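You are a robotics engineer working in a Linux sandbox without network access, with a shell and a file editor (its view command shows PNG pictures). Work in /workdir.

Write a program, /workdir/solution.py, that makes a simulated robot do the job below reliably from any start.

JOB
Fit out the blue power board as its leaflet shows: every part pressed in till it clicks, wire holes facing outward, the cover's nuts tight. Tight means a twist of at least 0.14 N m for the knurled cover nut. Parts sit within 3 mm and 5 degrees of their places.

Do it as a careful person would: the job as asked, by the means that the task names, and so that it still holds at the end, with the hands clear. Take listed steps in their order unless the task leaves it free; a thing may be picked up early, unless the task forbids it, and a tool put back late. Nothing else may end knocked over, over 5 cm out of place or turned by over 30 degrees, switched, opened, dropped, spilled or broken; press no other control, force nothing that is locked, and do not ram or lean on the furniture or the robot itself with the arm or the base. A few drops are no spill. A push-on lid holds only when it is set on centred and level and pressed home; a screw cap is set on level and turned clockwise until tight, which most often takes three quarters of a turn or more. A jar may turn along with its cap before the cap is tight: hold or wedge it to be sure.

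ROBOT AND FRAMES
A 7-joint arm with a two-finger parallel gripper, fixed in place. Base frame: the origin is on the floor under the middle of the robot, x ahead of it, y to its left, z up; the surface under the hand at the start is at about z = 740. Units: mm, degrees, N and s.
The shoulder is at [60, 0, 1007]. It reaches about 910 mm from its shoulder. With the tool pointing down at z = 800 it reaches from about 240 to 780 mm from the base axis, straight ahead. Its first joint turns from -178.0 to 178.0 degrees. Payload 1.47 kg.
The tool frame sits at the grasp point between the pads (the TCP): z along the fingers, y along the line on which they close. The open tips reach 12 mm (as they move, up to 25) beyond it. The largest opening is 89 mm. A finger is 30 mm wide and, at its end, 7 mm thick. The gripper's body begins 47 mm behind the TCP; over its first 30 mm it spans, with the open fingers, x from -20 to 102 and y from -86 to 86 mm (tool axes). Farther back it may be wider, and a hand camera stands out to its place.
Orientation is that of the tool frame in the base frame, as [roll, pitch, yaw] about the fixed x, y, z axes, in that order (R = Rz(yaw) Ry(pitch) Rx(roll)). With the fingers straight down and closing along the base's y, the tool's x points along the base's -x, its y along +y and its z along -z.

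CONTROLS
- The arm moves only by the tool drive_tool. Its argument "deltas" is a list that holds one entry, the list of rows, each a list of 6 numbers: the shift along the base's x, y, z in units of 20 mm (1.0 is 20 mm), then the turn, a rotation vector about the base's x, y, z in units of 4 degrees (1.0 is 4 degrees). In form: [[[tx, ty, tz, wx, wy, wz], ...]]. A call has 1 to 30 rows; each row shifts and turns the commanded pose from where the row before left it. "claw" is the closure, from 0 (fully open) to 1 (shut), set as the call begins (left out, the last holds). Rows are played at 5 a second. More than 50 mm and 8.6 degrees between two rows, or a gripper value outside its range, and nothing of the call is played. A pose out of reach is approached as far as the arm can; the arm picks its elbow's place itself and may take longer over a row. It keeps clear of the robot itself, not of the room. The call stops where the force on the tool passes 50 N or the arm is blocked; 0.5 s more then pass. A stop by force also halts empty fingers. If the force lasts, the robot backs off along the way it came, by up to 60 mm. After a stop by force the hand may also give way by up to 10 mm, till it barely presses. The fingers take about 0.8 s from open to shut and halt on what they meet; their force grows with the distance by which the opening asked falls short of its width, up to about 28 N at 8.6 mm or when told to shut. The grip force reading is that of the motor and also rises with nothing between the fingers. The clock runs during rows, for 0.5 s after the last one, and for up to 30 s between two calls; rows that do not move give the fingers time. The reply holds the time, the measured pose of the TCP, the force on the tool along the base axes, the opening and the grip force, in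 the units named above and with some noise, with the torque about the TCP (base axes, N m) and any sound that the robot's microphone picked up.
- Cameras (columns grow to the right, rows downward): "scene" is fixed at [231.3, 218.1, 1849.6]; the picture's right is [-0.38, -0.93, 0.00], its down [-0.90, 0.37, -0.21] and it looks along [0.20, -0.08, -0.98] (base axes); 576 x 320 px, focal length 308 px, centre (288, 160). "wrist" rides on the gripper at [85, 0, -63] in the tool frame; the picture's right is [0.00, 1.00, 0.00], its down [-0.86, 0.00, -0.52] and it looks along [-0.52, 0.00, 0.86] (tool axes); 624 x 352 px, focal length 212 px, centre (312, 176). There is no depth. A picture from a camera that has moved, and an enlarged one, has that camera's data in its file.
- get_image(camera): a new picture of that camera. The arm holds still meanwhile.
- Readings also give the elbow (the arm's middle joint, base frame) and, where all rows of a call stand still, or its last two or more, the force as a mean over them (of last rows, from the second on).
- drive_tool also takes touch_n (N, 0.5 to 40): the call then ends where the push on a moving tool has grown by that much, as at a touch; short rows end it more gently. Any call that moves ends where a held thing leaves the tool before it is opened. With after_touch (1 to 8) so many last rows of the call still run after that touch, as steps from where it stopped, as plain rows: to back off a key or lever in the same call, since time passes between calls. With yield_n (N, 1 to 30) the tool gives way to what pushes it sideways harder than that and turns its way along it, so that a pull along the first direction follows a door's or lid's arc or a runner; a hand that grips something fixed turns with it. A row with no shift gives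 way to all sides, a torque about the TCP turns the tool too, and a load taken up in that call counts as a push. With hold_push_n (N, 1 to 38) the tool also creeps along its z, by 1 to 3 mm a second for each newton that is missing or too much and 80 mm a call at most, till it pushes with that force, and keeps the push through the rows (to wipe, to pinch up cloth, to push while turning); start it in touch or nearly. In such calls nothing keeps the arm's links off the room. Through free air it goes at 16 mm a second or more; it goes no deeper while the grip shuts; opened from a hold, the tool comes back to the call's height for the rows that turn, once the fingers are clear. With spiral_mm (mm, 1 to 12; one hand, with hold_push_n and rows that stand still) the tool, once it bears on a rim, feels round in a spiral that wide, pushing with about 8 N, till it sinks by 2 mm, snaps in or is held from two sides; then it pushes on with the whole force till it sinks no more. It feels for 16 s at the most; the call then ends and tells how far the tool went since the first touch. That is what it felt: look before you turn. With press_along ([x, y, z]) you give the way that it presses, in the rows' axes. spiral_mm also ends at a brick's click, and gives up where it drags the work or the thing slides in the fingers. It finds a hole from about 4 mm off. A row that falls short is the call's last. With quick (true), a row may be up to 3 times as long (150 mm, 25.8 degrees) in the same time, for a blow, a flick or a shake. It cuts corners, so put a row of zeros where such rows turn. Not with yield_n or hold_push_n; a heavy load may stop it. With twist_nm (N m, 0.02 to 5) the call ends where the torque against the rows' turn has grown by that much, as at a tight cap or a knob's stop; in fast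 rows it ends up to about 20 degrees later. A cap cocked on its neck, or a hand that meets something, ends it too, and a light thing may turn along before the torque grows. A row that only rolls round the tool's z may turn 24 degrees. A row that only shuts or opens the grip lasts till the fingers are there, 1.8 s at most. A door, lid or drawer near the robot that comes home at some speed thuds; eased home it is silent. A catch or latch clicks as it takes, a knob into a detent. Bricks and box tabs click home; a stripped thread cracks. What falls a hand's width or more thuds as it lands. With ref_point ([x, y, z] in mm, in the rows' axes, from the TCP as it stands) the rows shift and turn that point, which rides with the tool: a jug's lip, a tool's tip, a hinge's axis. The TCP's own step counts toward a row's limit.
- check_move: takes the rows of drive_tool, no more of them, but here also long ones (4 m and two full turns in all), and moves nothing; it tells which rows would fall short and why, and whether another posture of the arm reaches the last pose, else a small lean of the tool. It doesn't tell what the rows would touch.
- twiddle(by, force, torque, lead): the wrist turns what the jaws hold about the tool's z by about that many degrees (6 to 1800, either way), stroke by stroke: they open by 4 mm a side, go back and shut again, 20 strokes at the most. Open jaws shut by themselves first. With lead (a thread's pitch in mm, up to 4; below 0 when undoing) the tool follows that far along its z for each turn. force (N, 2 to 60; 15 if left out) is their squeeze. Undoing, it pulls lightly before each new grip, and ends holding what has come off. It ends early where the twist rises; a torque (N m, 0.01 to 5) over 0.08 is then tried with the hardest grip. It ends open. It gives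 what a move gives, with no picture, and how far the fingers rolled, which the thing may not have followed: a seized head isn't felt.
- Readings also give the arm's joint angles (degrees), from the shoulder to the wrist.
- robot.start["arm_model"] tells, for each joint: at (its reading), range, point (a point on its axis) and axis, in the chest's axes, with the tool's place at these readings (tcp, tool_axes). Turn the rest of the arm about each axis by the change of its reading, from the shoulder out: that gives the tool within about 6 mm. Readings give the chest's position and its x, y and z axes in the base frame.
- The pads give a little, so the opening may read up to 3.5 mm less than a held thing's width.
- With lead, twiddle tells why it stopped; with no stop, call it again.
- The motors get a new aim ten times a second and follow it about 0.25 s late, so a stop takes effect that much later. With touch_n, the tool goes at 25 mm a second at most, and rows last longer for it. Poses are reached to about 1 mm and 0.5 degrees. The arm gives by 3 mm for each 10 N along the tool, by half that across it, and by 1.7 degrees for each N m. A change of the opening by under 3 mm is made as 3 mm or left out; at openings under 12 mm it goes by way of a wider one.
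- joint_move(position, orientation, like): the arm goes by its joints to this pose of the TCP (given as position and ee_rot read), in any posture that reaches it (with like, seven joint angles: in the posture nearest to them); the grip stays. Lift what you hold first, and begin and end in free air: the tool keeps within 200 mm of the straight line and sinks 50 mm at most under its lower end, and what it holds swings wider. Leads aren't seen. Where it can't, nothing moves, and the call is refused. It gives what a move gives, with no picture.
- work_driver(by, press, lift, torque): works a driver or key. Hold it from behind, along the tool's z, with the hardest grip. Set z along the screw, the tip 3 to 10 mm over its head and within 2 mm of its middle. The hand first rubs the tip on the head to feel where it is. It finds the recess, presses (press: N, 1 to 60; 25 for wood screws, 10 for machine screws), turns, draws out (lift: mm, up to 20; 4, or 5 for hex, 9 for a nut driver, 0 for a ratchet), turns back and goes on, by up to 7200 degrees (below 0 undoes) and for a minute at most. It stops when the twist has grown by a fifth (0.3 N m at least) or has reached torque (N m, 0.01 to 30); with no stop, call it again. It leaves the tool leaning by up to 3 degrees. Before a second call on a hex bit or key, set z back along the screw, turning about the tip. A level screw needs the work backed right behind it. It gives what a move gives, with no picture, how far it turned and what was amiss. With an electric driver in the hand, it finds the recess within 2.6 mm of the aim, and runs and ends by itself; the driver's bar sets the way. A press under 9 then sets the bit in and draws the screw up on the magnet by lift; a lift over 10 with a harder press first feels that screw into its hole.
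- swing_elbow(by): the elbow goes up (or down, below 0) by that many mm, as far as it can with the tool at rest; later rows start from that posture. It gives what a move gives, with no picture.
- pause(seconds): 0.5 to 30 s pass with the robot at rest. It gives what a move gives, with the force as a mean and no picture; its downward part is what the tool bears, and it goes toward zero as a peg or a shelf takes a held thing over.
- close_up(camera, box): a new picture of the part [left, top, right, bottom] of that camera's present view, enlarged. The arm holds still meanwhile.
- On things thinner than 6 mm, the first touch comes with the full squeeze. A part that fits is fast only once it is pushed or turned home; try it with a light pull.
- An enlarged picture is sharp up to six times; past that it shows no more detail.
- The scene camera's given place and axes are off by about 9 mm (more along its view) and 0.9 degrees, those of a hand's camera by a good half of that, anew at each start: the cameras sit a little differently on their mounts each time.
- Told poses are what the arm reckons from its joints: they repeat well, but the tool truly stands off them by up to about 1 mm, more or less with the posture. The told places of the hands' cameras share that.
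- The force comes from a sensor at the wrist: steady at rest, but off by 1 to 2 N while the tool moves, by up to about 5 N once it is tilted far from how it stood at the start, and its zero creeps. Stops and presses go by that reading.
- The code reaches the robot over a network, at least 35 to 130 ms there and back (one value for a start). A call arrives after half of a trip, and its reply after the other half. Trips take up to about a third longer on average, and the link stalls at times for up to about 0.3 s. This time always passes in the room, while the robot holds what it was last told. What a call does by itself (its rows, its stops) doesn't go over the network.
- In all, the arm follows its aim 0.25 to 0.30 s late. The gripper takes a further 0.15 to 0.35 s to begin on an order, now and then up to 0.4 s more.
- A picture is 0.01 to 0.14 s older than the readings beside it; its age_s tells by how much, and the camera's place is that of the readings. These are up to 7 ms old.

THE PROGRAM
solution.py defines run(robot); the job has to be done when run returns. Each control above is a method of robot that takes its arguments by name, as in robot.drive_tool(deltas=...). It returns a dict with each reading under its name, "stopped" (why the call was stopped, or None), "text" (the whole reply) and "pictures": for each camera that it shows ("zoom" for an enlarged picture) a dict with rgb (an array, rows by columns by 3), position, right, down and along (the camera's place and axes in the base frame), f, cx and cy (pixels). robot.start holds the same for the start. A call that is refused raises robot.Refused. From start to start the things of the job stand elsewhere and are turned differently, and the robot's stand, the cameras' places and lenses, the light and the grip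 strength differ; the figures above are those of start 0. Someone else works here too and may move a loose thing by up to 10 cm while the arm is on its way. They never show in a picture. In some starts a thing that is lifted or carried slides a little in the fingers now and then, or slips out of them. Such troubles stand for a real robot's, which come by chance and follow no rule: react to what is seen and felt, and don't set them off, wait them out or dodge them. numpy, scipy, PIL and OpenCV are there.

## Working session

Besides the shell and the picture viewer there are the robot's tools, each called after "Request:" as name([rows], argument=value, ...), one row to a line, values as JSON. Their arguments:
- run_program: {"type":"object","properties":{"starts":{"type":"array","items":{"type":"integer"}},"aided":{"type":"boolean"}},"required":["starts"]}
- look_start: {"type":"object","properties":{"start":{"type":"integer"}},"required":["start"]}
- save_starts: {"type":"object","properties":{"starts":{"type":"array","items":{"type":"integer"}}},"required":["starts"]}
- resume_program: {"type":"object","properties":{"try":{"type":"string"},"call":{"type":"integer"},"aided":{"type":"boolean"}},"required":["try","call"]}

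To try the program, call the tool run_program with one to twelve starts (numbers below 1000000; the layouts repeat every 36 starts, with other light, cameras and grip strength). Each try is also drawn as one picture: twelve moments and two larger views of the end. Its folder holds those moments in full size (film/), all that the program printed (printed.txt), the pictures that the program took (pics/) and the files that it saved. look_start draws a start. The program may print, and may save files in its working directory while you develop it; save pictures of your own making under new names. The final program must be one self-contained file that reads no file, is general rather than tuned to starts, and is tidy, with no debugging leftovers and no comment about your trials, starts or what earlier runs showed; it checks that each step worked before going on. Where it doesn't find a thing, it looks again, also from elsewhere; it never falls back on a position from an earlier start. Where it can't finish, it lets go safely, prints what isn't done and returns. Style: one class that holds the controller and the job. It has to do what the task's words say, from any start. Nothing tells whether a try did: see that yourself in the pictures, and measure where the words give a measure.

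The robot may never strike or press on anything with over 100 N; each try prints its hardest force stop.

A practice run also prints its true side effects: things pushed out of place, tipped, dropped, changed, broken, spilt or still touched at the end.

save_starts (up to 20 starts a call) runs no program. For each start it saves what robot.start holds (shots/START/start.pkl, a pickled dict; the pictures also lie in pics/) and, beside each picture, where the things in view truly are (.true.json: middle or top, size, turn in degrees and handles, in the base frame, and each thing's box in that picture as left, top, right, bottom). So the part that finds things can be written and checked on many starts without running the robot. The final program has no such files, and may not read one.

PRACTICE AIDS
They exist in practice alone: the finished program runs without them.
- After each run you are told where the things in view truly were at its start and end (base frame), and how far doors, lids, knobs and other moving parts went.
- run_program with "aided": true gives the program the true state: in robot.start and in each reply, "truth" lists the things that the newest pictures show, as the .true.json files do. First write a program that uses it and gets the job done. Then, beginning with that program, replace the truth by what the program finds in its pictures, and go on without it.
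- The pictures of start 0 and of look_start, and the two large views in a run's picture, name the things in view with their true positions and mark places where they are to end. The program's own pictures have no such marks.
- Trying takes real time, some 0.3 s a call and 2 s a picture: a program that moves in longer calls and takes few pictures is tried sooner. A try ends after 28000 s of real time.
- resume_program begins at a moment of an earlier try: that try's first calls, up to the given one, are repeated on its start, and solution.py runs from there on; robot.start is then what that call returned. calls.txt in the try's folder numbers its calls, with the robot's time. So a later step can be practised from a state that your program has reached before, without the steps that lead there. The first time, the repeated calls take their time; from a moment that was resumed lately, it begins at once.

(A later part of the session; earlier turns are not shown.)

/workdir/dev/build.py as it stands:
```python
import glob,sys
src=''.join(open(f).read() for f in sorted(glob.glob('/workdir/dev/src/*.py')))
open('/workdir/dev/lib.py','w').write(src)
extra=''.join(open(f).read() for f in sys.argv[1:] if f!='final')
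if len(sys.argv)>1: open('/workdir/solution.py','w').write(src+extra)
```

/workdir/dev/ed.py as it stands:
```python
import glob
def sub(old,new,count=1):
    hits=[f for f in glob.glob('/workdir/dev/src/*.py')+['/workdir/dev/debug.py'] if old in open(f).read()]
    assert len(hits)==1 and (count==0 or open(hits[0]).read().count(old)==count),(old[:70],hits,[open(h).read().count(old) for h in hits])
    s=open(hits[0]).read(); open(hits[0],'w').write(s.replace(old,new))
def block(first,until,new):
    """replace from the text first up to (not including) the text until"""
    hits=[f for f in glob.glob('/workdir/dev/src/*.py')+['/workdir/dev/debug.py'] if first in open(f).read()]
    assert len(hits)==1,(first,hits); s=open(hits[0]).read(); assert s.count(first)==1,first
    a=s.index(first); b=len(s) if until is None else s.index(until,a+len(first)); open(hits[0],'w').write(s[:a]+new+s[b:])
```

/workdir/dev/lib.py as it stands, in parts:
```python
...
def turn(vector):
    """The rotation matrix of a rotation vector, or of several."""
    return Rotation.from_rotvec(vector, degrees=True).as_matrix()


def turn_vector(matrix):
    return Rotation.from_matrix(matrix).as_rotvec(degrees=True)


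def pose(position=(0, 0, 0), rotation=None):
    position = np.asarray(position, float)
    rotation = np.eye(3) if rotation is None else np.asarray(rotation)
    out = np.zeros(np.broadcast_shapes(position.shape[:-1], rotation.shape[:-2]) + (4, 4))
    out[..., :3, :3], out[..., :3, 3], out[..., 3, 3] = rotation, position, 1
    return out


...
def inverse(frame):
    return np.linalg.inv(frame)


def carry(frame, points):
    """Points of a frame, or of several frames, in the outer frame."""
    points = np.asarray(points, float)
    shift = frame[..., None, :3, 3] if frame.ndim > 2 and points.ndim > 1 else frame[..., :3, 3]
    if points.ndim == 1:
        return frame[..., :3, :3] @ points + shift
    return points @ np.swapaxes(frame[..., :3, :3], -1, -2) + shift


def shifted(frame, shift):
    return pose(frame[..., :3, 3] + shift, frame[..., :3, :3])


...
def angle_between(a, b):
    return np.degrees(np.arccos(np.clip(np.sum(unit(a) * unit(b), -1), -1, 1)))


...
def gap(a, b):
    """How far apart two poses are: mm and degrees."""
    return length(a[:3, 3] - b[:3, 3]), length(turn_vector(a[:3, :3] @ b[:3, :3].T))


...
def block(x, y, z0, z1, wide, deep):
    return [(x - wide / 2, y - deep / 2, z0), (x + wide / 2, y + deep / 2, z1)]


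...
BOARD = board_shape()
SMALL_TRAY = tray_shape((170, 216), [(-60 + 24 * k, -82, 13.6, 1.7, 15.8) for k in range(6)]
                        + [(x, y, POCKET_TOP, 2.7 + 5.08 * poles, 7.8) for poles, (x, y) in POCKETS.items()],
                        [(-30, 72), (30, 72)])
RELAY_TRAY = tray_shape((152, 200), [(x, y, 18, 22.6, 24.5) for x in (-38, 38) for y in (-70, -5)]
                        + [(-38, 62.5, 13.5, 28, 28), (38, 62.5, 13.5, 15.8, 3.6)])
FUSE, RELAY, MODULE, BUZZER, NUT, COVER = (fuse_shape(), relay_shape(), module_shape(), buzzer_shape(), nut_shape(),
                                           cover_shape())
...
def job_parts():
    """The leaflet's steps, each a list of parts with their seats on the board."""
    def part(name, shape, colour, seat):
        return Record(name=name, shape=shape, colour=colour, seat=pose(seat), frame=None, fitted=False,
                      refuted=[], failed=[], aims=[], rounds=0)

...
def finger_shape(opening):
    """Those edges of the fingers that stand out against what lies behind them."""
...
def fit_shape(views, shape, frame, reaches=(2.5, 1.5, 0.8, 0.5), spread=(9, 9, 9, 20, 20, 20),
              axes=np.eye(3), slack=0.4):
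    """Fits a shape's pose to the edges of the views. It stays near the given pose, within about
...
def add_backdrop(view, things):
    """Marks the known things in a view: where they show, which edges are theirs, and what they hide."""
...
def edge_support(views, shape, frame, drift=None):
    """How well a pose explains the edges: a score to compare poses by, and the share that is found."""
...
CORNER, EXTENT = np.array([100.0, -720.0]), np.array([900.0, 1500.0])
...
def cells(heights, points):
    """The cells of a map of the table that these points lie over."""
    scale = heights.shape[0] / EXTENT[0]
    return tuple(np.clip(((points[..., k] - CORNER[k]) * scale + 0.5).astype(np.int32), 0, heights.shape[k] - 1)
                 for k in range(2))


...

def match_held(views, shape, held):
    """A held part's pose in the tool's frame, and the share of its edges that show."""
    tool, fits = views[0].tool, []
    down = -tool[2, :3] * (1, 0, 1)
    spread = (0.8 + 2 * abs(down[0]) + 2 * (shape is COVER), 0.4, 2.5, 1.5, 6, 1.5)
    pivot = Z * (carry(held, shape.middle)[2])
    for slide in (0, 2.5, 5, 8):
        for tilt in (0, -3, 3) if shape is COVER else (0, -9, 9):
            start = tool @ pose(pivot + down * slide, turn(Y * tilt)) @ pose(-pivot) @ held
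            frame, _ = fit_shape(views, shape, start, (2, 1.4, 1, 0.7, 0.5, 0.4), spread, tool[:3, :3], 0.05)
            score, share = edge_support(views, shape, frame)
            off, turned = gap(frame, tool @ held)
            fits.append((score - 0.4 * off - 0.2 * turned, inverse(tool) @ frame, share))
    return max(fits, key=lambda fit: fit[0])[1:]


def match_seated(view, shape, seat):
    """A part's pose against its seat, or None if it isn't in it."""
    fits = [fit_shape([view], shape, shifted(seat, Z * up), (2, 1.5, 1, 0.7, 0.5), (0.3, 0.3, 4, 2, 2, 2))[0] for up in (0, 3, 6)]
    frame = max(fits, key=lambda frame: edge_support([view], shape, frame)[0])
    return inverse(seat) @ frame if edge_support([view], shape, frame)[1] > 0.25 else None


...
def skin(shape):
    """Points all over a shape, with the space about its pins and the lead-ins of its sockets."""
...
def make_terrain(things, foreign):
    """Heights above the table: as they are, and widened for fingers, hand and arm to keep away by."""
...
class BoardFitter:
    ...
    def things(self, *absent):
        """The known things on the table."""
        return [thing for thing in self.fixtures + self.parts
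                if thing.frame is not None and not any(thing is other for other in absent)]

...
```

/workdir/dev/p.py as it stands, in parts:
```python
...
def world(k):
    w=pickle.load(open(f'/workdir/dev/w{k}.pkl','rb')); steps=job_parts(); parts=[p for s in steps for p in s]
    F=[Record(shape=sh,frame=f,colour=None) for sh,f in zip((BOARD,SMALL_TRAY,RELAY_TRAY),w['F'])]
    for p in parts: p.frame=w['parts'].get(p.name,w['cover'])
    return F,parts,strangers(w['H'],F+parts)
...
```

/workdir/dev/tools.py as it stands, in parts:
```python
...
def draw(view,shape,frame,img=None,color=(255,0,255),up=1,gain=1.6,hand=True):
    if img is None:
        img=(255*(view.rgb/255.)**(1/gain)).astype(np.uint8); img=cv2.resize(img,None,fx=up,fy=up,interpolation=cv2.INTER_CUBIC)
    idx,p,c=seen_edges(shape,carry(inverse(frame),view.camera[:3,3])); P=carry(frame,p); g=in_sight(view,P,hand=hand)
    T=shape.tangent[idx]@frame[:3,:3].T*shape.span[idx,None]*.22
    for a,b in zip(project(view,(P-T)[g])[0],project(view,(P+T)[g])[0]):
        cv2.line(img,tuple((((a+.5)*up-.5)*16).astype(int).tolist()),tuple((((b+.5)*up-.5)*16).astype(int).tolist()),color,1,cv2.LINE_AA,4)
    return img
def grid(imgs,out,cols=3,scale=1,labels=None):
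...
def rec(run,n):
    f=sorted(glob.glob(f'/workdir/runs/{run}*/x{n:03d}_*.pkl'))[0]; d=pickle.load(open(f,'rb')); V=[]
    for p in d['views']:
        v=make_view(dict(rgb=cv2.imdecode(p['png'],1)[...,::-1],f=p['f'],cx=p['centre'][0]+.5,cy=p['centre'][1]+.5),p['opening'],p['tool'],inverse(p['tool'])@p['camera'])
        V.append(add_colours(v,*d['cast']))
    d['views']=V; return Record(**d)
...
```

```bash
cd /workdir/dev; export OMP_NUM_THREADS=1 OPENBLAS_NUM_THREADS=1; cat > q.py <<'E'
from p import *
from collections import Counter
ims=[]
for k in (0,3,4,5,11,12,14,20,24,27,28,31):
    F,parts,fo=world(k); T=make_terrain(F+parts,fo)
    im=np.clip(T.fine*6,0,200).astype(np.uint8); im=np.dstack([im]*3)
    for p in parts:
        c={'fuse':(255,60,60),'term':(60,255,60)}.get(p.name.split()[-1][:4],(80,120,255))
        P=carry(p.frame,skin(p.shape)); im[cells(T.fine,P)]=c
    c=F[1].frame[:2,3]-CORNER
    im=im[150:800,200:1250][::-1,::-1]
    ims.append(cv2.resize(im,None,fx=.5,fy=.5,interpolation=cv2.INTER_AREA))
    print(k,' '.join('%s:%d,%d,%d@%d'%(p.name[:2],*np.abs(p.frame[2,:3]*9.9),carry(p.frame,p.shape.corners)[:,2].min()-740) for p in parts if p.shape is FUSE or 'term' in p.name))
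grid(ims,'/tmp/w.png',3,labels=[0,3,4,5,11,12,14,20,24,27,28,31])
E
python3 q.py
```

```text
0 pu:9,0,1@-1 or:9,0,0@-1 br:9,0,0@0 re:0,0,9@4 bl:9,0,1@-1 ye:0,0,9@1 6 :0,9,0@-1 2 :9,0,0@6 4 :0,9,0@4 3 :0,9,0@-1 5 :0,9,0@-1
3 pu:9,0,3@-1 or:9,0,1@1 br:9,0,0@5 re:9,0,0@4 bl:9,0,0@-1 ye:9,0,0@0 6 :0,9,0@-1 2 :9,0,0@0 4 :0,9,0@0 3 :0,9,0@-1 5 :0,9,0@-1
4 pu:9,0,0@-1 or:9,0,0@-1 br:9,0,0@-2 re:9,0,0@-1 bl:9,0,0@-1 ye:9,0,0@-1 6 :0,9,0@4 2 :9,0,0@0 4 :0,9,0@0 3 :0,9,0@0 5 :0,9,0@-1
5 pu:9,0,0@-1 or:9,0,0@0 br:9,0,0@4 re:9,0,0@3 bl:9,0,0@-1 ye:9,0,0@-1 6 :0,9,3@0 2 :9,0,0@-1 4 :0,9,0@4 3 :0,9,0@0 5 :0,9,0@2
11 pu:9,2,0@1 or:9,0,1@0 br:9,0,0@0 re:9,0,0@0 bl:9,0,0@2 ye:9,0,0@0 6 :0,9,1@6 2 :9,0,0@0 4 :0,9,0@-2 3 :0,9,1@-1 5 :0,9,0@0
12 pu:9,0,1@-1 or:9,1,0@-2 br:9,0,0@3 re:9,0,1@14 bl:9,0,0@-2 ye:8,0,4@-1 6 :0,9,0@-3 2 :9,0,0@6 4 :0,9,0@0 3 :0,9,0@0 5 :0,9,0@0
14 pu:9,3,1@-1 or:9,0,0@0 br:9,0,0@4 re:9,0,0@4 bl:9,0,3@0 ye:9,0,0@3 6 :0,9,1@-1 2 :9,0,0@-1 4 :0,9,1@-1 3 :0,9,0@-1 5 :0,9,0@4
20 pu:9,0,0@-1 or:8,5,1@-1 br:9,0,0@5 re:9,0,0@0 bl:9,1,0@4 ye:8,2,4@2 6 :0,9,0@-2 2 :9,0,0@-1 4 :0,9,0@0 3 :0,9,0@-1 5 :0,9,0@0
24 pu:9,0,0@-2 or:9,0,1@-1 br:9,0,0@-1 re:9,0,0@1 bl:9,2,2@0 ye:9,0,0@-2 6 :0,9,0@-1 2 :9,0,0@-1 4 :0,9,0@-2 3 :0,9,0@-1 5 :0,9,0@5
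27 pu:9,0,0@5 or:9,0,0@4 br:9,0,0@0 re:9,0,0@5 bl:9,0,0@4 ye:9,1,1@0 6 :0,9,1@0 2 :9,0,0@-2 4 :0,9,0@-1 3 :0,9,0@0 5 :0,9,0@-1
28 pu:9,0,0@-1 or:9,0,0@-1 br:8,4,0@-2 re:9,0,0@-1 bl:9,0,0@4 ye:9,0,0@0 6 :0,9,0@-1 2 :0,0,9@0 4 :0,9,0@3 3 :0,9,0@-1 5 :0,9,0@0
31 pu:9,0,0@-2 or:9,0,0@0 br:9,0,0@3 re:9,0,0@-2 bl:9,0,0@-1 ye:9,0,0@-1 6 :0,9,0@-1 2 :9,0,0@3 4 :3,9,0@-1 3 :0,9,0@0 5 :1,9,2@-1
```

View /tmp/w.png

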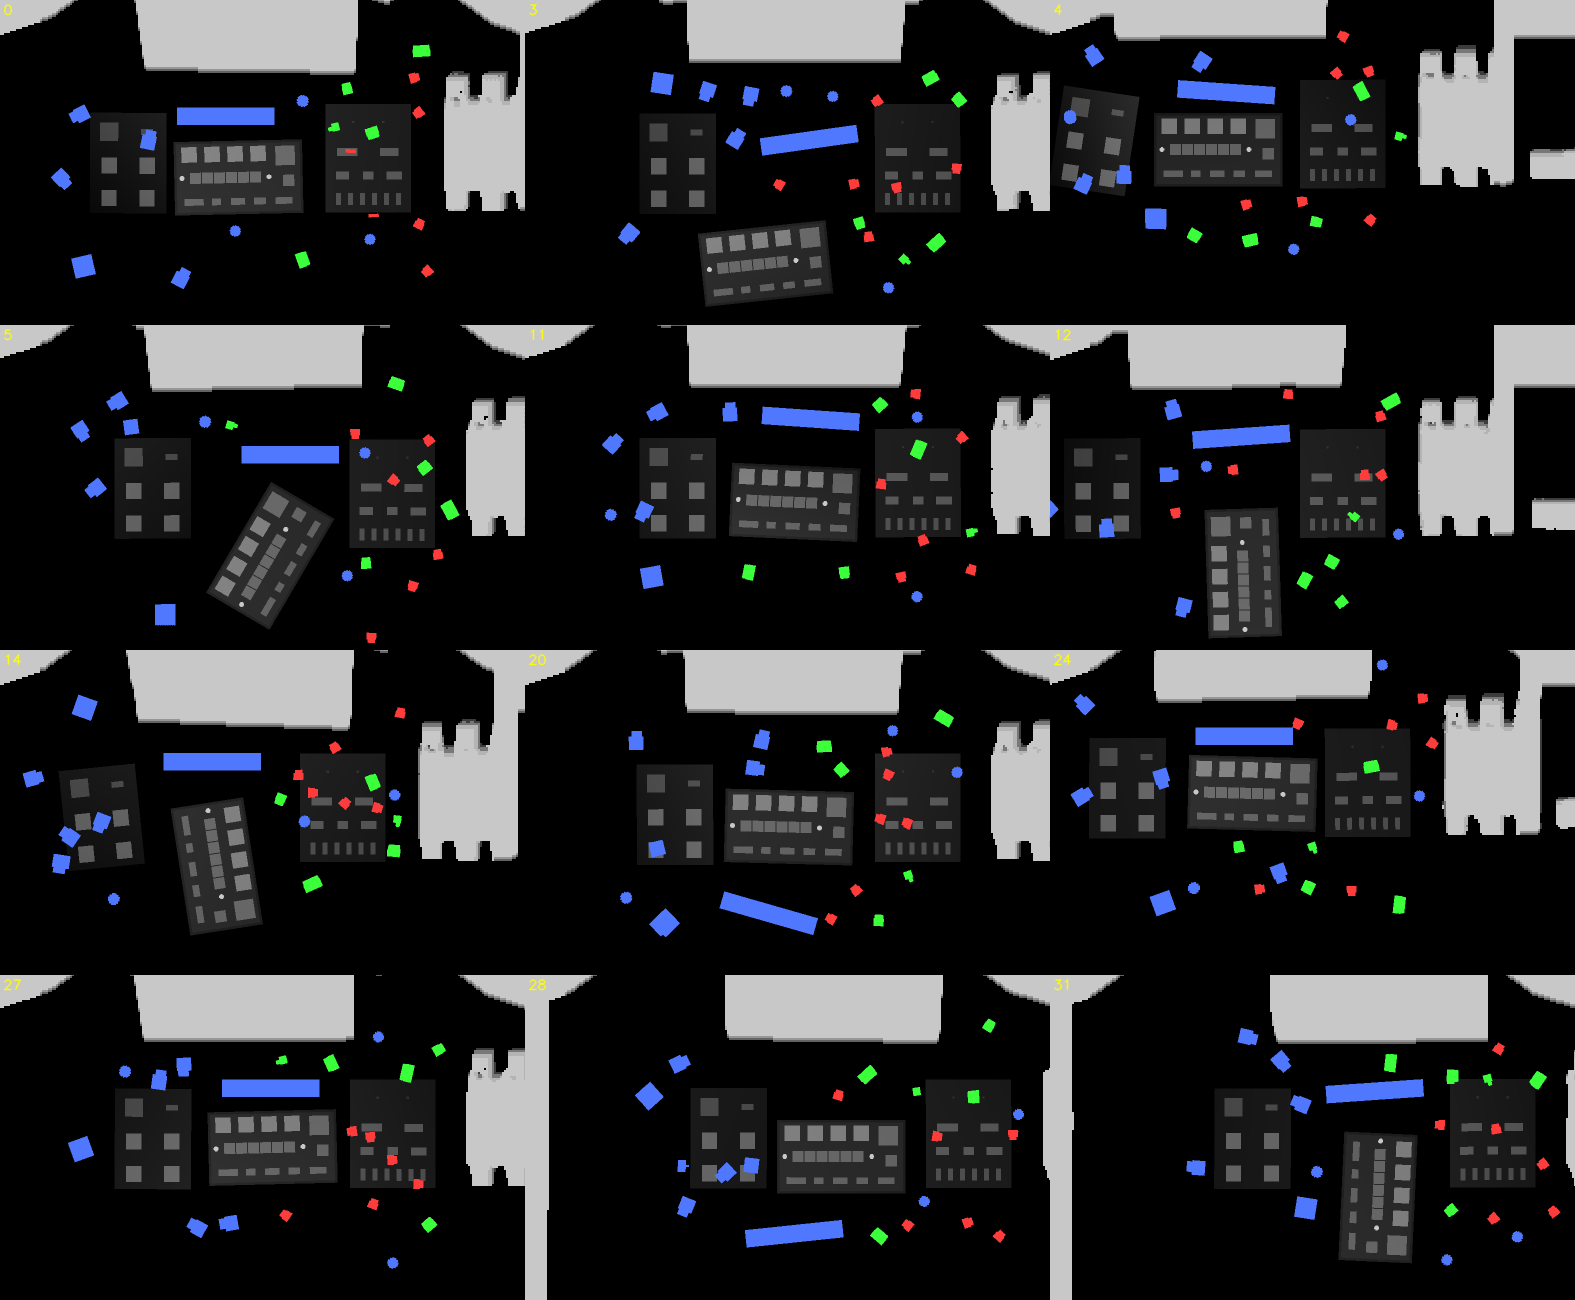

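```bash
cd /workdir/dev; export OMP_NUM_THREADS=1 OPENBLAS_NUM_THREADS=1; python3 - <<'E'
from ed import *
block("def carry(frame, points):","def shifted(",'''def carry(frame, points):
    """Points of a frame, or of several frames, in the outer frame."""
    points = np.asarray(points, float)
    if points.ndim == 1:
        return frame[..., :3, :3] @ points + frame[..., :3, 3]
    if frame.ndim == 2:
        return points @ frame[:3, :3].T + frame[:3, 3]
    rows = frame[..., :3, :].reshape(-1, 4) @ np.vstack([points.T, np.ones(len(points))])
    return np.swapaxes(rows.reshape(frame.shape[:-2] + (3, len(points))), -1, -2)


''')
block("def match_held(","def match_seated(",'''def match_held(views, shape, held):
    """A held part's pose in the tool's frame, and the share of its edges that show. It is taken to
    have slid or turned in the fingers only where that explains the edges clearly better."""
    tool, fits = views[0].tool, []
    down = -tool[2, :3] * (1, 0, 1)
    pivot = Z * (carry(held, shape.middle)[2])
    near, _ = fit_shape(views, shape, tool @ held, (1.4, 1, 0.7, 0.5, 0.4), (0.6, 0.4, 0.6, 0.7, 0.8, 0.7), tool[:3, :3], 0.05)
    spread = (0.8 + 2 * abs(down[0]) + 2 * (shape is COVER), 0.4, 2.5, 1.5, 6, 1.5)
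    for slide in (0, 2.5, 5, 8):
        for tilt in (0, -3, 3) if shape is COVER else (0, -9, 9):
            start = tool @ pose(pivot + down * slide, turn(Y * tilt)) @ pose(-pivot) @ held
            frame, _ = fit_shape(views, shape, start, (2, 1.4, 1, 0.7, 0.5, 0.4), spread, tool[:3, :3], 0.05)
            score, share = edge_support(views, shape, frame)
            off, turned = gap(frame, tool @ held)
            fits.append((score - 0.4 * off - 0.2 * turned, frame, share))
    frame, share = max(fits, key=lambda fit: fit[0])[1:]
    near_share = edge_support(views, shape, near)[1]
    DBG.append((near,near_share,frame,share))
    return (inverse(tool) @ frame, share) if share > near_share + 0.12 else (inverse(tool) @ near, near_share)
DBG=[]

''')
E
python3 build.py; cat > q.py <<'E'
from tools import *
import lib
P={p.name:p for s in job_parts() for p in s}
rows=[]
for run in ('020_start3','020_start14','020_start27'):
    for f in sorted(glob.glob(f'/workdir/runs/{run}/x*_held.pkl'))[::2]:
        n=int(os.path.basename(f)[1:4]); r=rec(run,n); sh=P[r.part].shape
        for v in r.views: add_backdrop(v,[Record(shape=P[k].shape if k in P else dict(board=BOARD).get(k,SMALL_TRAY if 'small' in k else RELAY_TRAY),frame=fr,colour=P[k].colour if k in P else None) for k,fr in r.things.items()])
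        h,s=match_held(r.views,sh,r.prior); near,ns,fr,fs=lib.DBG[-1]; t=r.views[0].tool
        mid=lambda F:carry(inverse(t)@F,sh.middle)-carry(r.prior,sh.middle)
        rows.append((run[-2:],n,r.part[:2]+r.part.split()[-1][0],ns,fs,mid(near),mid(fr),turn_vector((inverse(t)@fr)[:3,:3]@r.prior[:3,:3].T)[1],angle_between(t[:3,2],-Z)))
pickle.dump(rows,open('/tmp/rows.pkl','wb'))
d=np.array([r[4]-r[3] for r in rows]); print(len(d),np.histogram(d,[-1,0,.03,.06,.09,.12,.16,.2,.3,1])[0])
for r in rows:
    if r[4]-r[3]>.06: print(r[0],r[1],r[2],'%.2f %.2f'%r[3:5],r[5].round(1),r[6].round(1),'turn %.0f tilt %.0f'%r[7:])
E
time python3 q.py
```

```text
289 [33 82 44 36 18 29 11 21 15]
t3 4 puf 0.41 0.83 [-0.3  0.  -0.2] [0.2 0.  2.4] turn 2 tilt 60
t3 8 puf 0.45 0.57 [ 0.1 -0.1  0.2] [-0.  -0.3  0.2] turn -6 tilt 5
t3 19 orf 0.48 0.69 [ 0.  -0.   0.1] [-1.2 -0.1  3.2] turn 3 tilt 49
t3 40 brf 0.71 0.79 [ 0.3 -0.2  0.3] [-0.5 -0.1  1.3] turn 2 tilt 60
t3 44 brf 0.36 0.51 [ 0.  -0.1  0. ] [-0.2 -0.4  2.9] turn -0 tilt 5
t3 50 brf 0.40 0.81 [-0.1  0.  -0.1] [-0.8 -0.1  2.8] turn 5 tilt 55
t3 58 ref 0.74 0.82 [0.2 0.  0.3] [-1.  -0.   1.7] turn -1 tilt 35
t3 62 ref 0.39 0.54 [0.  0.  0.1] [-0.  -0.1  2.4] turn 10 tilt 60
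t3 70 blf 0.29 0.38 [-0.1 -0.1 -0.1] [ 0.6 -0.1  1.6] turn 8 tilt 60
t3 81 yef 0.40 0.49 [-0.2  0.  -0.2] [-4.4 -0.   0.5] turn -11 tilt 60
t3 85 yef 0.40 0.48 [-0.1 -0.  -0.1] [ 0.3 -0.1  1.7] turn 15 tilt 60
t3 93 yef 0.36 0.63 [-0.  0. -0.] [-0.2  0.2 -0.7] turn 1 tilt 0
t3 102 brf 0.35 0.53 [ 0.   0.1 -0. ] [ 0.  -0.4  2.9] turn 10 tilt 1
t3 109 brf 0.74 0.80 [0.3 0.1 0.3] [0.3 0.  0.5] turn 2 tilt 55
t3 127 coc 0.64 0.76 [-0.4  0.   0.5] [-1.5 -0.   0.8] turn 0 tilt 0
t3 132 len 0.80 0.87 [-0.1  0.1  0.3] [-1.  -0.   1.3] turn -0 tilt 1
t3 144 blr 0.72 0.80 [ 0.1 -0.1  0. ] [-2.2 -0.   2.5] turn -3 tilt 60
t3 148 blr 0.62 0.69 [ 0.1 -0.1  0.5] [-0.4 -0.1  1.1] turn -0 tilt 1
t3 161 grr 0.57 0.77 [-0.1 -0.1  0.5] [-0.8 -0.2  1.2] turn 2 tilt 1
t3 165 grr 0.39 0.75 [-0.2 -0.1 -0.1] [-0.6 -0.1  1.4] turn 2 tilt 1
t3 178 yer 0.55 0.75 [0.  0.2 0.3] [-1.   0.   1.3] turn 2 tilt 0
t3 200 bub 0.68 0.76 [0.1 0.1 0.5] [-0.5  0.1  1.2] turn 4 tilt 28
t3 240 mom 0.50 0.61 [-0.4  0.1  0.5] [-0.8  0.1  3.5] turn -1 tilt 1
t3 245 6 t 0.62 0.76 [-0.   0.1  0.2] [ 0.2 -0.   1.4] turn 8 tilt 60
t3 249 6 t 0.68 0.75 [-0.1  0.   0.2] [-1.4 -0.1  1.8] turn -1 tilt 60
t3 255 6 t 0.69 0.76 [-0.1  0.1  0.1] [-1.1 -0.1  1.3] turn -1 tilt 60
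t3 259 6 t 0.28 0.54 [0.2 0.  0.2] [-3.8 -0.   5.7] turn 5 tilt 33
t3 270 2 t 0.67 0.81 [0.3 0.1 0.3] [-0.6  0.1  1.6] turn 0 tilt 0
t3 281 4 t 0.24 0.63 [0.1 0.  0.1] [ 0.3 -0.   1.3] turn 2 tilt 60
t3 293 4 t 0.63 0.75 [-0.   0.   0.1] [0.3 0.  1.3] turn 8 tilt 60
t3 297 4 t 0.60 0.74 [-0.1  0.   0.1] [-0.1  0.   1.6] turn 7 tilt 60
t3 301 4 t 0.59 0.74 [0.  0.  0.1] [-0.1 -0.   1.7] turn 7 tilt 60
t3 305 4 t 0.69 0.76 [-0.1  0.   0. ] [-0.2  0.   1.6] turn 7 tilt 60
t3 309 4 t 0.62 0.72 [-0.1 -0.  -0. ] [-0.  -0.   1.3] turn 6 tilt 60
t3 313 4 t 0.64 0.72 [-0.2 -0.  -0.1] [-0.3 -0.1  1.5] turn 6 tilt 60
t3 317 4 t 0.60 0.69 [-0.2 -0.  -0.1] [-0.1 -0.   1.2] turn 7 tilt 60
t3 321 3 t 0.64 0.77 [-0.1  0.1 -0. ] [-1.7 -0.   1.4] turn -1 tilt 60
t3 325 3 t 0.67 0.81 [-0.2  0.1 -0.2] [-2.4 -0.   1.4] turn -5 tilt 60
t3 329 3 t 0.66 0.74 [-0.1 -0.  -0.1] [-1.6 -0.1  1.4] turn -2 tilt 60
t3 333 3 t 0.33 0.59 [-0.2  0.1 -0.2] [-1.2  0.4  1.5] turn 5 tilt 60
t3 355 3 t 0.59 0.66 [0.5 0.  0.5] [0.2 0.  1. ] turn 0 tilt 60
t3 359 3 t 0.67 0.79 [ 0.3 -0.1  0.3] [-0.  -0.1  0.8] turn 1 tilt 1
t3 377 5 t 0.63 0.81 [-0.  -0.   0.1] [-0.3  0.   1.9] turn 5 tilt 32
t3 383 5 t 0.52 0.65 [-0.  -0.   0.1] [ 1.   0.  -0.1] turn -6 tilt 52
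t3 391 5 t 0.58 0.75 [ 0.1 -0.   0.2] [-0.2 -0.   1.9] turn 5 tilt 32
t3 411 5 t 0.59 0.79 [ 0.1 -0.   0.2] [-0.1 -0.   1.6] turn 6 tilt 32
14 6 puf 0.66 0.79 [0.1 0.  0.1] [-1.7  0.1  3.6] turn 8 tilt 60
14 10 puf 0.56 0.82 [ 0.1 -0.   0.1] [-3.1 -0.1  3.6] turn 8 tilt 55
14 43 orf 0.32 0.56 [0.1 0.  0.2] [-0.6 -0.1  1.7] turn 10 tilt 55
14 51 orf 0.67 0.74 [ 0.2 -0.1  0.2] [-0.1 -0.   1. ] turn -1 tilt 7
14 73 blf 0.28 0.68 [-0.2  0.  -0.1] [-0.1  0.1  4.5] turn -1 tilt 0
14 77 blf 0.33 0.44 [0.2 0.1 0.2] [-2.2  0.   0.8] turn -14 tilt 60
14 81 blf 0.33 0.60 [ 0.1 -0.   0.1] [ 0.3 -0.   1.3] turn -5 tilt 35
14 85 blf 0.36 0.45 [ 0. -0.  0.] [ 0.  -0.   0.3] turn 3 tilt 50
14 101 blf 0.51 0.67 [-0.1  0.2 -0.1] [-0.   0.2  1. ] turn 4 tilt 11
14 106 yef 0.60 0.74 [-0.3  0.2 -0.3] [-3.8 -0.   2.8] turn 2 tilt 50
14 110 yef 0.69 0.76 [-0.1  0.   0.1] [-1.8  0.1  1.7] turn 1 tilt 60
14 116 yef 0.64 0.75 [ 0.1 -0.   0.2] [-0.4  0.   1.6] turn 2 tilt 40
14 155 ref 0.41 0.49 [0.  0.1 0. ] [-0.   0.   0.5] turn 12 tilt 4
14 160 ref 0.52 0.71 [-0.  -0.1 -0. ] [-0.1  0.1  2.1] turn 0 tilt 0
14 182 blr 0.60 0.81 [0.3 0.1 0.2] [0.  0.1 1.4] turn 1 tilt 35
14 186 blr 0.60 0.75 [0.2 0.2 0.5] [-0.2  0.1  1.5] turn 1 tilt 40
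14 190 blr 0.48 0.71 [ 0.3 -0.1  0.1] [-0.6 -0.1  1.7] turn 2 tilt 0
14 195 grr 0.47 0.67 [0.1 0.1 0.1] [0.2 0.1 0.6] turn -0 tilt 40
14 199 grr 0.39 0.72 [-0.1  0.1 -0.1] [-1.  -0.1  1.6] turn 3 tilt 1
14 204 yer 0.60 0.75 [0.2 0.3 0.1] [-0.1  0.2  1.4] turn 2 tilt 35
14 208 yer 0.46 0.70 [-0.   0.   0.2] [-0.5 -0.   1.4] turn 3 tilt 1
14 213 ter 0.56 0.71 [ 0.1  0.1 -0. ] [-1.4  0.   2.3] turn -1 tilt 15
14 217 ter 0.57 0.72 [ 0.1 -0.1  0.1] [-1.5  0.   2.9] turn 1 tilt 45
14 221 ter 0.45 0.71 [-0.2  0.   0.1] [-1.   0.1  1.5] turn 2 tilt 1
14 226 bub 0.45 0.63 [ 0.3 -0.   0.1] [-0.3 -0.   1.3] turn 5 tilt 0
14 230 bub 0.55 0.77 [ 0.4 -0.1  0.2] [ 0.2 -0.   1.1] turn 4 tilt 30
14 234 bub 0.63 0.78 [0.5 0.  0.5] [0.  0.1 1.6] turn 3 tilt 27
14 238 bub 0.54 0.77 [0.3 0.  0.3] [-0.4  0.1  1.7] turn 3 tilt 27
14 242 bub 0.43 0.79 [0.1 0.1 0.1] [0.2 0.1 1.3] turn 4 tilt 28
14 246 bub 0.63 0.74 [0.4 0.1 0.2] [0.  0.1 1.1] turn 2 tilt 27
14 258 bub 0.66 0.72 [0.6 0.  0.4] [0.4 0.1 0.9] turn 1 tilt 27
14 262 bub 0.65 0.72 [0.5 0.  0.2] [ 0.4 -0.   0.8] turn 2 tilt 28
14 270 bub 0.51 0.75 [0.5 0.2 0.3] [0.4 0.1 1.2] turn 3 tilt 28
14 280 mom 0.39 0.79 [-0.3 -0.1 -0.1] [1.2 0.1 3.2] turn 1 tilt 40
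14 289 6 t 0.56 0.66 [0.  0.  0.2] [-1.5  0.   1.6] turn -0 tilt 55
14 293 6 t 0.61 0.71 [0.1 0.  0.1] [-0.6  0.   1.8] turn 6 tilt 60
14 299 6 t 0.53 0.63 [-0.   0.   0.4] [-0.8  0.   1.4] turn 1 tilt 5
14 303 6 t 0.60 0.73 [0.1 0.1 0.1] [-0.6  0.   1.9] turn 6 tilt 60
14 313 6 t 0.53 0.73 [0.3 0.2 0.3] [-0.8  0.   1.8] turn 2 tilt 5
14 317 6 t 0.63 0.73 [ 0.1 -0.   0.1] [-0.3 -0.   1.5] turn 6 tilt 60
14 321 6 t 0.30 0.57 [-0.1 -0.  -0.1] [0.9 0.  4.1] turn -12 tilt 5
14 325 6 t 0.63 0.75 [0.  0.1 0. ] [-0.4  0.   1.5] turn 6 tilt 60
14 329 2 t 0.61 0.74 [ 0.1 -0.1  0.1] [-0.2 -0.2  0.7] turn 2 tilt 0
14 333 2 t 0.29 0.60 [-0.1  0.1 -0.1] [-5.9  0.   5.9] turn 11 tilt 60
14 337 2 t 0.60 0.66 [0.  0.  0.1] [-1.4  0.   1.4] turn -0 tilt 60
14 341 2 t 0.72 0.81 [ 0.1 -0.3  0.1] [-0.4 -0.2  0.8] turn 0 tilt 0
14 348 4 t 0.51 0.75 [ 0.3 -0.1  0.3] [ 0.9 -0.1  2. ] turn 0 tilt 35
14 352 4 t 0.61 0.73 [ 0.2 -0.   0.3] [-1.1 -0.1  1.6] turn 0 tilt 60
14 356 4 t 0.57 0.63 [ 0.1 -0.1  0.4] [-0.7  0.   1.2] turn 0 tilt 5
14 360 4 t 0.61 0.72 [ 0.1 -0.   0.2] [-0.4 -0.   1.9] turn 7 tilt 60
14 366 4 t 0.58 0.66 [ 0.1 -0.1  0.5] [-0.6 -0.1  1.3] turn 0 tilt 5
14 370 4 t 0.65 0.74 [ 0.1 -0.1  0.1] [-2.   0.   1.9] turn 1 tilt 60
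14 376 4 t 0.51 0.66 [ 0.4 -0.1  0.4] [-0.8 -0.   1.9] turn -1 tilt 5
14 384 4 t 0.60 0.67 [0.4 0.1 0.4] [0.  0.  1.2] turn -1 tilt 0
14 392 3 t 0.56 0.66 [ 0.1 -0.1  0.2] [-0.4 -0.1  1.2] turn 1 tilt 5
14 396 3 t 0.60 0.69 [-0.1 -0.1  0.1] [-1.8 -0.   1.7] turn 1 tilt 60
14 400 3 t 0.61 0.80 [-0.7  0.1 -0.5] [-3.7 -0.   4. ] turn 8 tilt 60
14 408 5 t 0.58 0.66 [0.1 0.  0.2] [-0.6 -0.   2.5] turn 9 tilt 60
14 416 3 t 0.58 0.70 [-0.2  0.2  0. ] [0.9 0.3 0.5] turn 9 tilt 35
14 422 3 t 0.57 0.65 [0.1 0.2 0.2] [-0.1  0.1  2.6] turn 11 tilt 0
14 426 3 t 0.62 0.72 [0.1 0.  0. ] [-1.9  0.   1.8] turn -1 tilt 60
14 430 3 t 0.22 0.51 [-0.1  0.  -0.1] [ 1.  -0.1  0. ] turn -1 tilt 60
14 448 5 t 0.53 0.68 [0.2 0.  0.3] [-0.7  0.   1.5] turn -0 tilt 5
27 22 puf 0.64 0.75 [-0.2 -0.  -0.1] [-0.3  0.3 -0. ] turn 1 tilt 0
27 84 brf 0.34 0.82 [-0.1  0.1 -0. ] [-0.8 -0.1  2.9] turn 7 tilt 32
27 93 ref 0.25 0.63 [-0.2 -0.  -0.1] [ 0.7 -0.   1.7] turn -3 tilt 29
27 97 ref 0.30 0.58 [ 0.  0. -0.] [ 3.  -0.2 10. ] turn 9 tilt 18
27 127 ref 0.56 0.68 [ 0.1 -0.   0.1] [-0.2 -0.1  2.1] turn 11 tilt 1
27 148 yef 0.30 0.46 [0. 0. 0.] [ 0.3  0.  -2.7] turn -9 tilt 6
27 153 yef 0.56 0.66 [-0. -0.  0.] [-0.1  0.   0.2] turn 3 tilt 5
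27 173 orf 0.47 0.60 [ 0.  -0.   0.1] [-0.2 -0.1 -0.3] turn 11 tilt 9
27 180 orf 0.56 0.74 [-0.  -0.1  0.1] [ 0.2 -0.1  0.5] turn -11 tilt 2
27 241 blr 0.57 0.84 [-0.1 -0.1  0.1] [-0.5 -0.   1.1] turn 2 tilt 1
27 258 grr 0.42 0.76 [-0.   0.1  0.1] [-0.6 -0.   1.2] turn 1 tilt 0
27 263 yer 0.63 0.75 [ 0.2 -0.   0.1] [-0.1  0.   1.2] turn -2 tilt 0
27 271 yer 0.29 0.83 [-0.1  0.   0.1] [-1.  -0.   3.1] turn -2 tilt 0
27 324 6 t 0.78 0.84 [ 0.  -0.  -0.2] [0.3 0.  1.6] turn 10 tilt 30
27 330 6 t 0.37 0.80 [-0.1  0.1 -0. ] [2.4 0.  4.3] turn 12 tilt 29
27 373 4 t 0.74 0.82 [ 0.  -0.1 -0. ] [-1.3  0.   2.8] turn 9 tilt 36
27 383 4 t 0.74 0.86 [-0.  -0.   0.2] [ 0.1 -0.   1.9] turn 9 tilt 30
27 387 4 t 0.51 0.58 [0.  0.1 0.1] [ 2.3 -0.1  3.3] turn -1 tilt 10
27 455 5 t 0.74 0.82 [-0.  0.  0.] [ 0.1 -0.   1.9] turn 9 tilt 31
27 469 5 t 0.69 0.77 [-0.  -0.  -0.1] [0.3 0.  1.6] turn 10 tilt 31
27 477 5 t 0.28 0.76 [-0.1 -0.  -0. ] [0.2 0.  2.9] turn -0 tilt 1
real	0m30.195s
user	0m29.400s
sys	0m0.732s
```

```bash
cd /workdir/dev; export OMP_NUM_THREADS=1 OPENBLAS_NUM_THREADS=1; cat > q.py <<'E'
from tools import *
import lib
P={p.name:p for s in job_parts() for p in s}
ims=[]
for run,n in (('020_start14',208),('020_start3',301),('020_start14',6)):
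    r=rec(run,n); sh=P[r.part].shape; v=r.views[0]
    h,s=match_held(r.views,sh,r.prior); near,ns,fr,fs=lib.DBG[-1]
    for f in (v.tool@r.prior,fr):
        im=draw(v,sh,f,up=1,gain=1.3); im=draw(v,finger_shape(v.opening+.5),v.tool,im,(0,255,255),hand=False); ims.append(im)
grid(ims,'/tmp/a.png',2,1.25)
E
python3 q.py; cd ../runs; grep -B9 -A4 x208 020_start14/printed.txt | cut -c1-200; for d in 020_start3 020_start14 020_start27; do awk '/== /{n=$5" "$6} /push/{ if (n ~ /relay|module/) print substr($0,1,150)}' $d/printed.txt ; done
```

```text
[2038 3096s 3846] x205 held [-0.3 -0 0.1] [0.2 -0.9 -0.3] 0.81
[2042 3103s 3855]   touch True [-0 -0.1 0.2] [1.2 -0.6 -0.2]
[2042 3103s 3855]   let go [299.8 364 749.7] tilt 54.6
[2044 3106s 3858] == yellow relay 2
[2058 3123s 3877] x206 insp yellow relay [299.6 363.7 757.1] up [-0.02 -0.02 1] low -1.2 sc 414.01 0.79 0.85 lead 21.1 shade [0.14 -1.33 0.41]
[2058 3123s 3878] grasp yellow relay [F 0.6 tilt 1 w 28 38.5 jaws [1 -0 0]]
[2066 3135s 3888] x207 last [0.6 -0.3 0] [0 -0 -0.1] 0.61
[2072 3143s 3894]   touch False [0.7 0.1 -0.1] [1.4 -0.8 -0.2]
[2073 3145s 3896]   shut 28.1 [1.3 -0.9 -0.1]
[2076 3147s 3900] x208 held [-1.2 -0 1.6] [-0 -2.1 0.1] 0.65
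[2080 3154s 3912] x209 held [1.1 -0 -0] [-0.2 5.2 -0.1] 0.78
[2080 3154s 3912] x210 board [0.2 0.7 -0.1] [0 0 -0.2] 0.6
[2087 3162s 3933]   touch True [0 -1 10] [1.4 -1.4 -0.7]
[2096 3172s 3966]   push 8.9:2 7.5:4 6.0:7 5.5:9 5.1:11 4.6:14 2.2:13 SNAP 1 [3.5 -1.5 -0.3]
[1719 2715s 3457]   push 7.6:2 6.5:5 5.1:7 4.6:9 4.1:12 3.5:15 SNAP 0.3 [0.5 0.3 2.9]
[1883 2941s 3772]   push 9.7:-0 8.3:2 7.2:5 6.1:5 5.3:10 4.9:12 4.4:15 1.8:13 SNAP 0.5 [2.1 2.6 -0.3]
[2006 3114s 4008]   push 8.9:2 8.1:4 6.6:7 6.2:8 5.5:10 4.7:14 2.5:13 SNAP 1.3 [0.2 0.2 2.8]
[2090 3226s 4158]   push 8.7:2 7.2:5 6.0:7 5.7:9 5.0:12 4.2:15 4.0:18 SNAP 0.7 [3.2 -0.9 0.3]
[2592 3929s 4914]   push 7.9:0 6.4:3 5.4:6 4.9:10 4.2:12 3.1:16 1.8:15 1.6:19 1.5:24 SNAP 0.2 [4.1 0.1 1.6]
[1908 2918s 3595]   push 7.5:2 6.7:4 5.3:5 4.8:8 4.3:10 3.8:12 3.2:14 SNAP 0.3 [1.4 1.8 1.3]
[2003 3044s 3779]   push 9.0:0 8.2:2 7.4:4 6.5:7 6.1:9 5.6:10 4.5:14 4.2:16 4.0:18 SNAP 0.5 [3.3 0.1 1.7]
[2096 3172s 3966]   push 8.9:2 7.5:4 6.0:7 5.5:9 5.1:11 4.6:14 2.2:13 SNAP 1 [3.5 -1.5 -0.3]
[2225 3357s 4178]   push 9.0:1 7.6:4 6.3:5 5.5:8 4.9:11 4.4:13 3.9:16 SNAP 0.5 [1.5 -0.8 0.3]
[2805 4147s 5037]   push 6.6:1 5.8:3 5.1:6 4.6:9 3.7:12 3.2:14 SNAP 0.3 [1.1 -0.5 0.4]
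[2624 3948s 4497]   push 8.8:2 7.9:4 7.3:5 6.4:6 5.9:9 5.6:10 4.8:13 4.3:15 SNAP 0.8 [3.4 -0.6 0.5]
[2712 4070s 4656]   push 10.1:2 7.5:2 6.9:4 5.8:5 5.6:6 5.0:9 4.3:11 3.8:14 SNAP 0.8 [1.7 0.3 1.4]
[2834 4243s 4859]   push 9.7:-0 8.8:2 8.3:3 7.2:5 6.3:6 5.5:8 5.1:10 4.9:11 4.2:14 3.9:15 SNAP 0.3 [0.1 0.2 1.3]
[2914 4350s 5009]   push 10.5:2 10.5:5 10.5:9 10.5:12 10.4:15 no snap 10.4 [0.7 -0.5 0.6]
[2929 4366s 5046]   push 10.5:2 10.5:6 10.5:9 10.5:12 10.5:15 no snap 10.6 [1 -0.2 1.6]
[2947 4387s 5090]   push 8.2:2 7.3:3 5.7:5 5.1:8 4.6:9 4.3:11 3.7:14 SNAP 0.8 [2.8 -2.2 1.4]
[3209 4711s 5539]   push 7.3:2 6.1:4 5.3:6 5.0:8 4.5:9 3.9:12 3.5:14 SNAP 0.4 [3.2 -3.1 -1]
```

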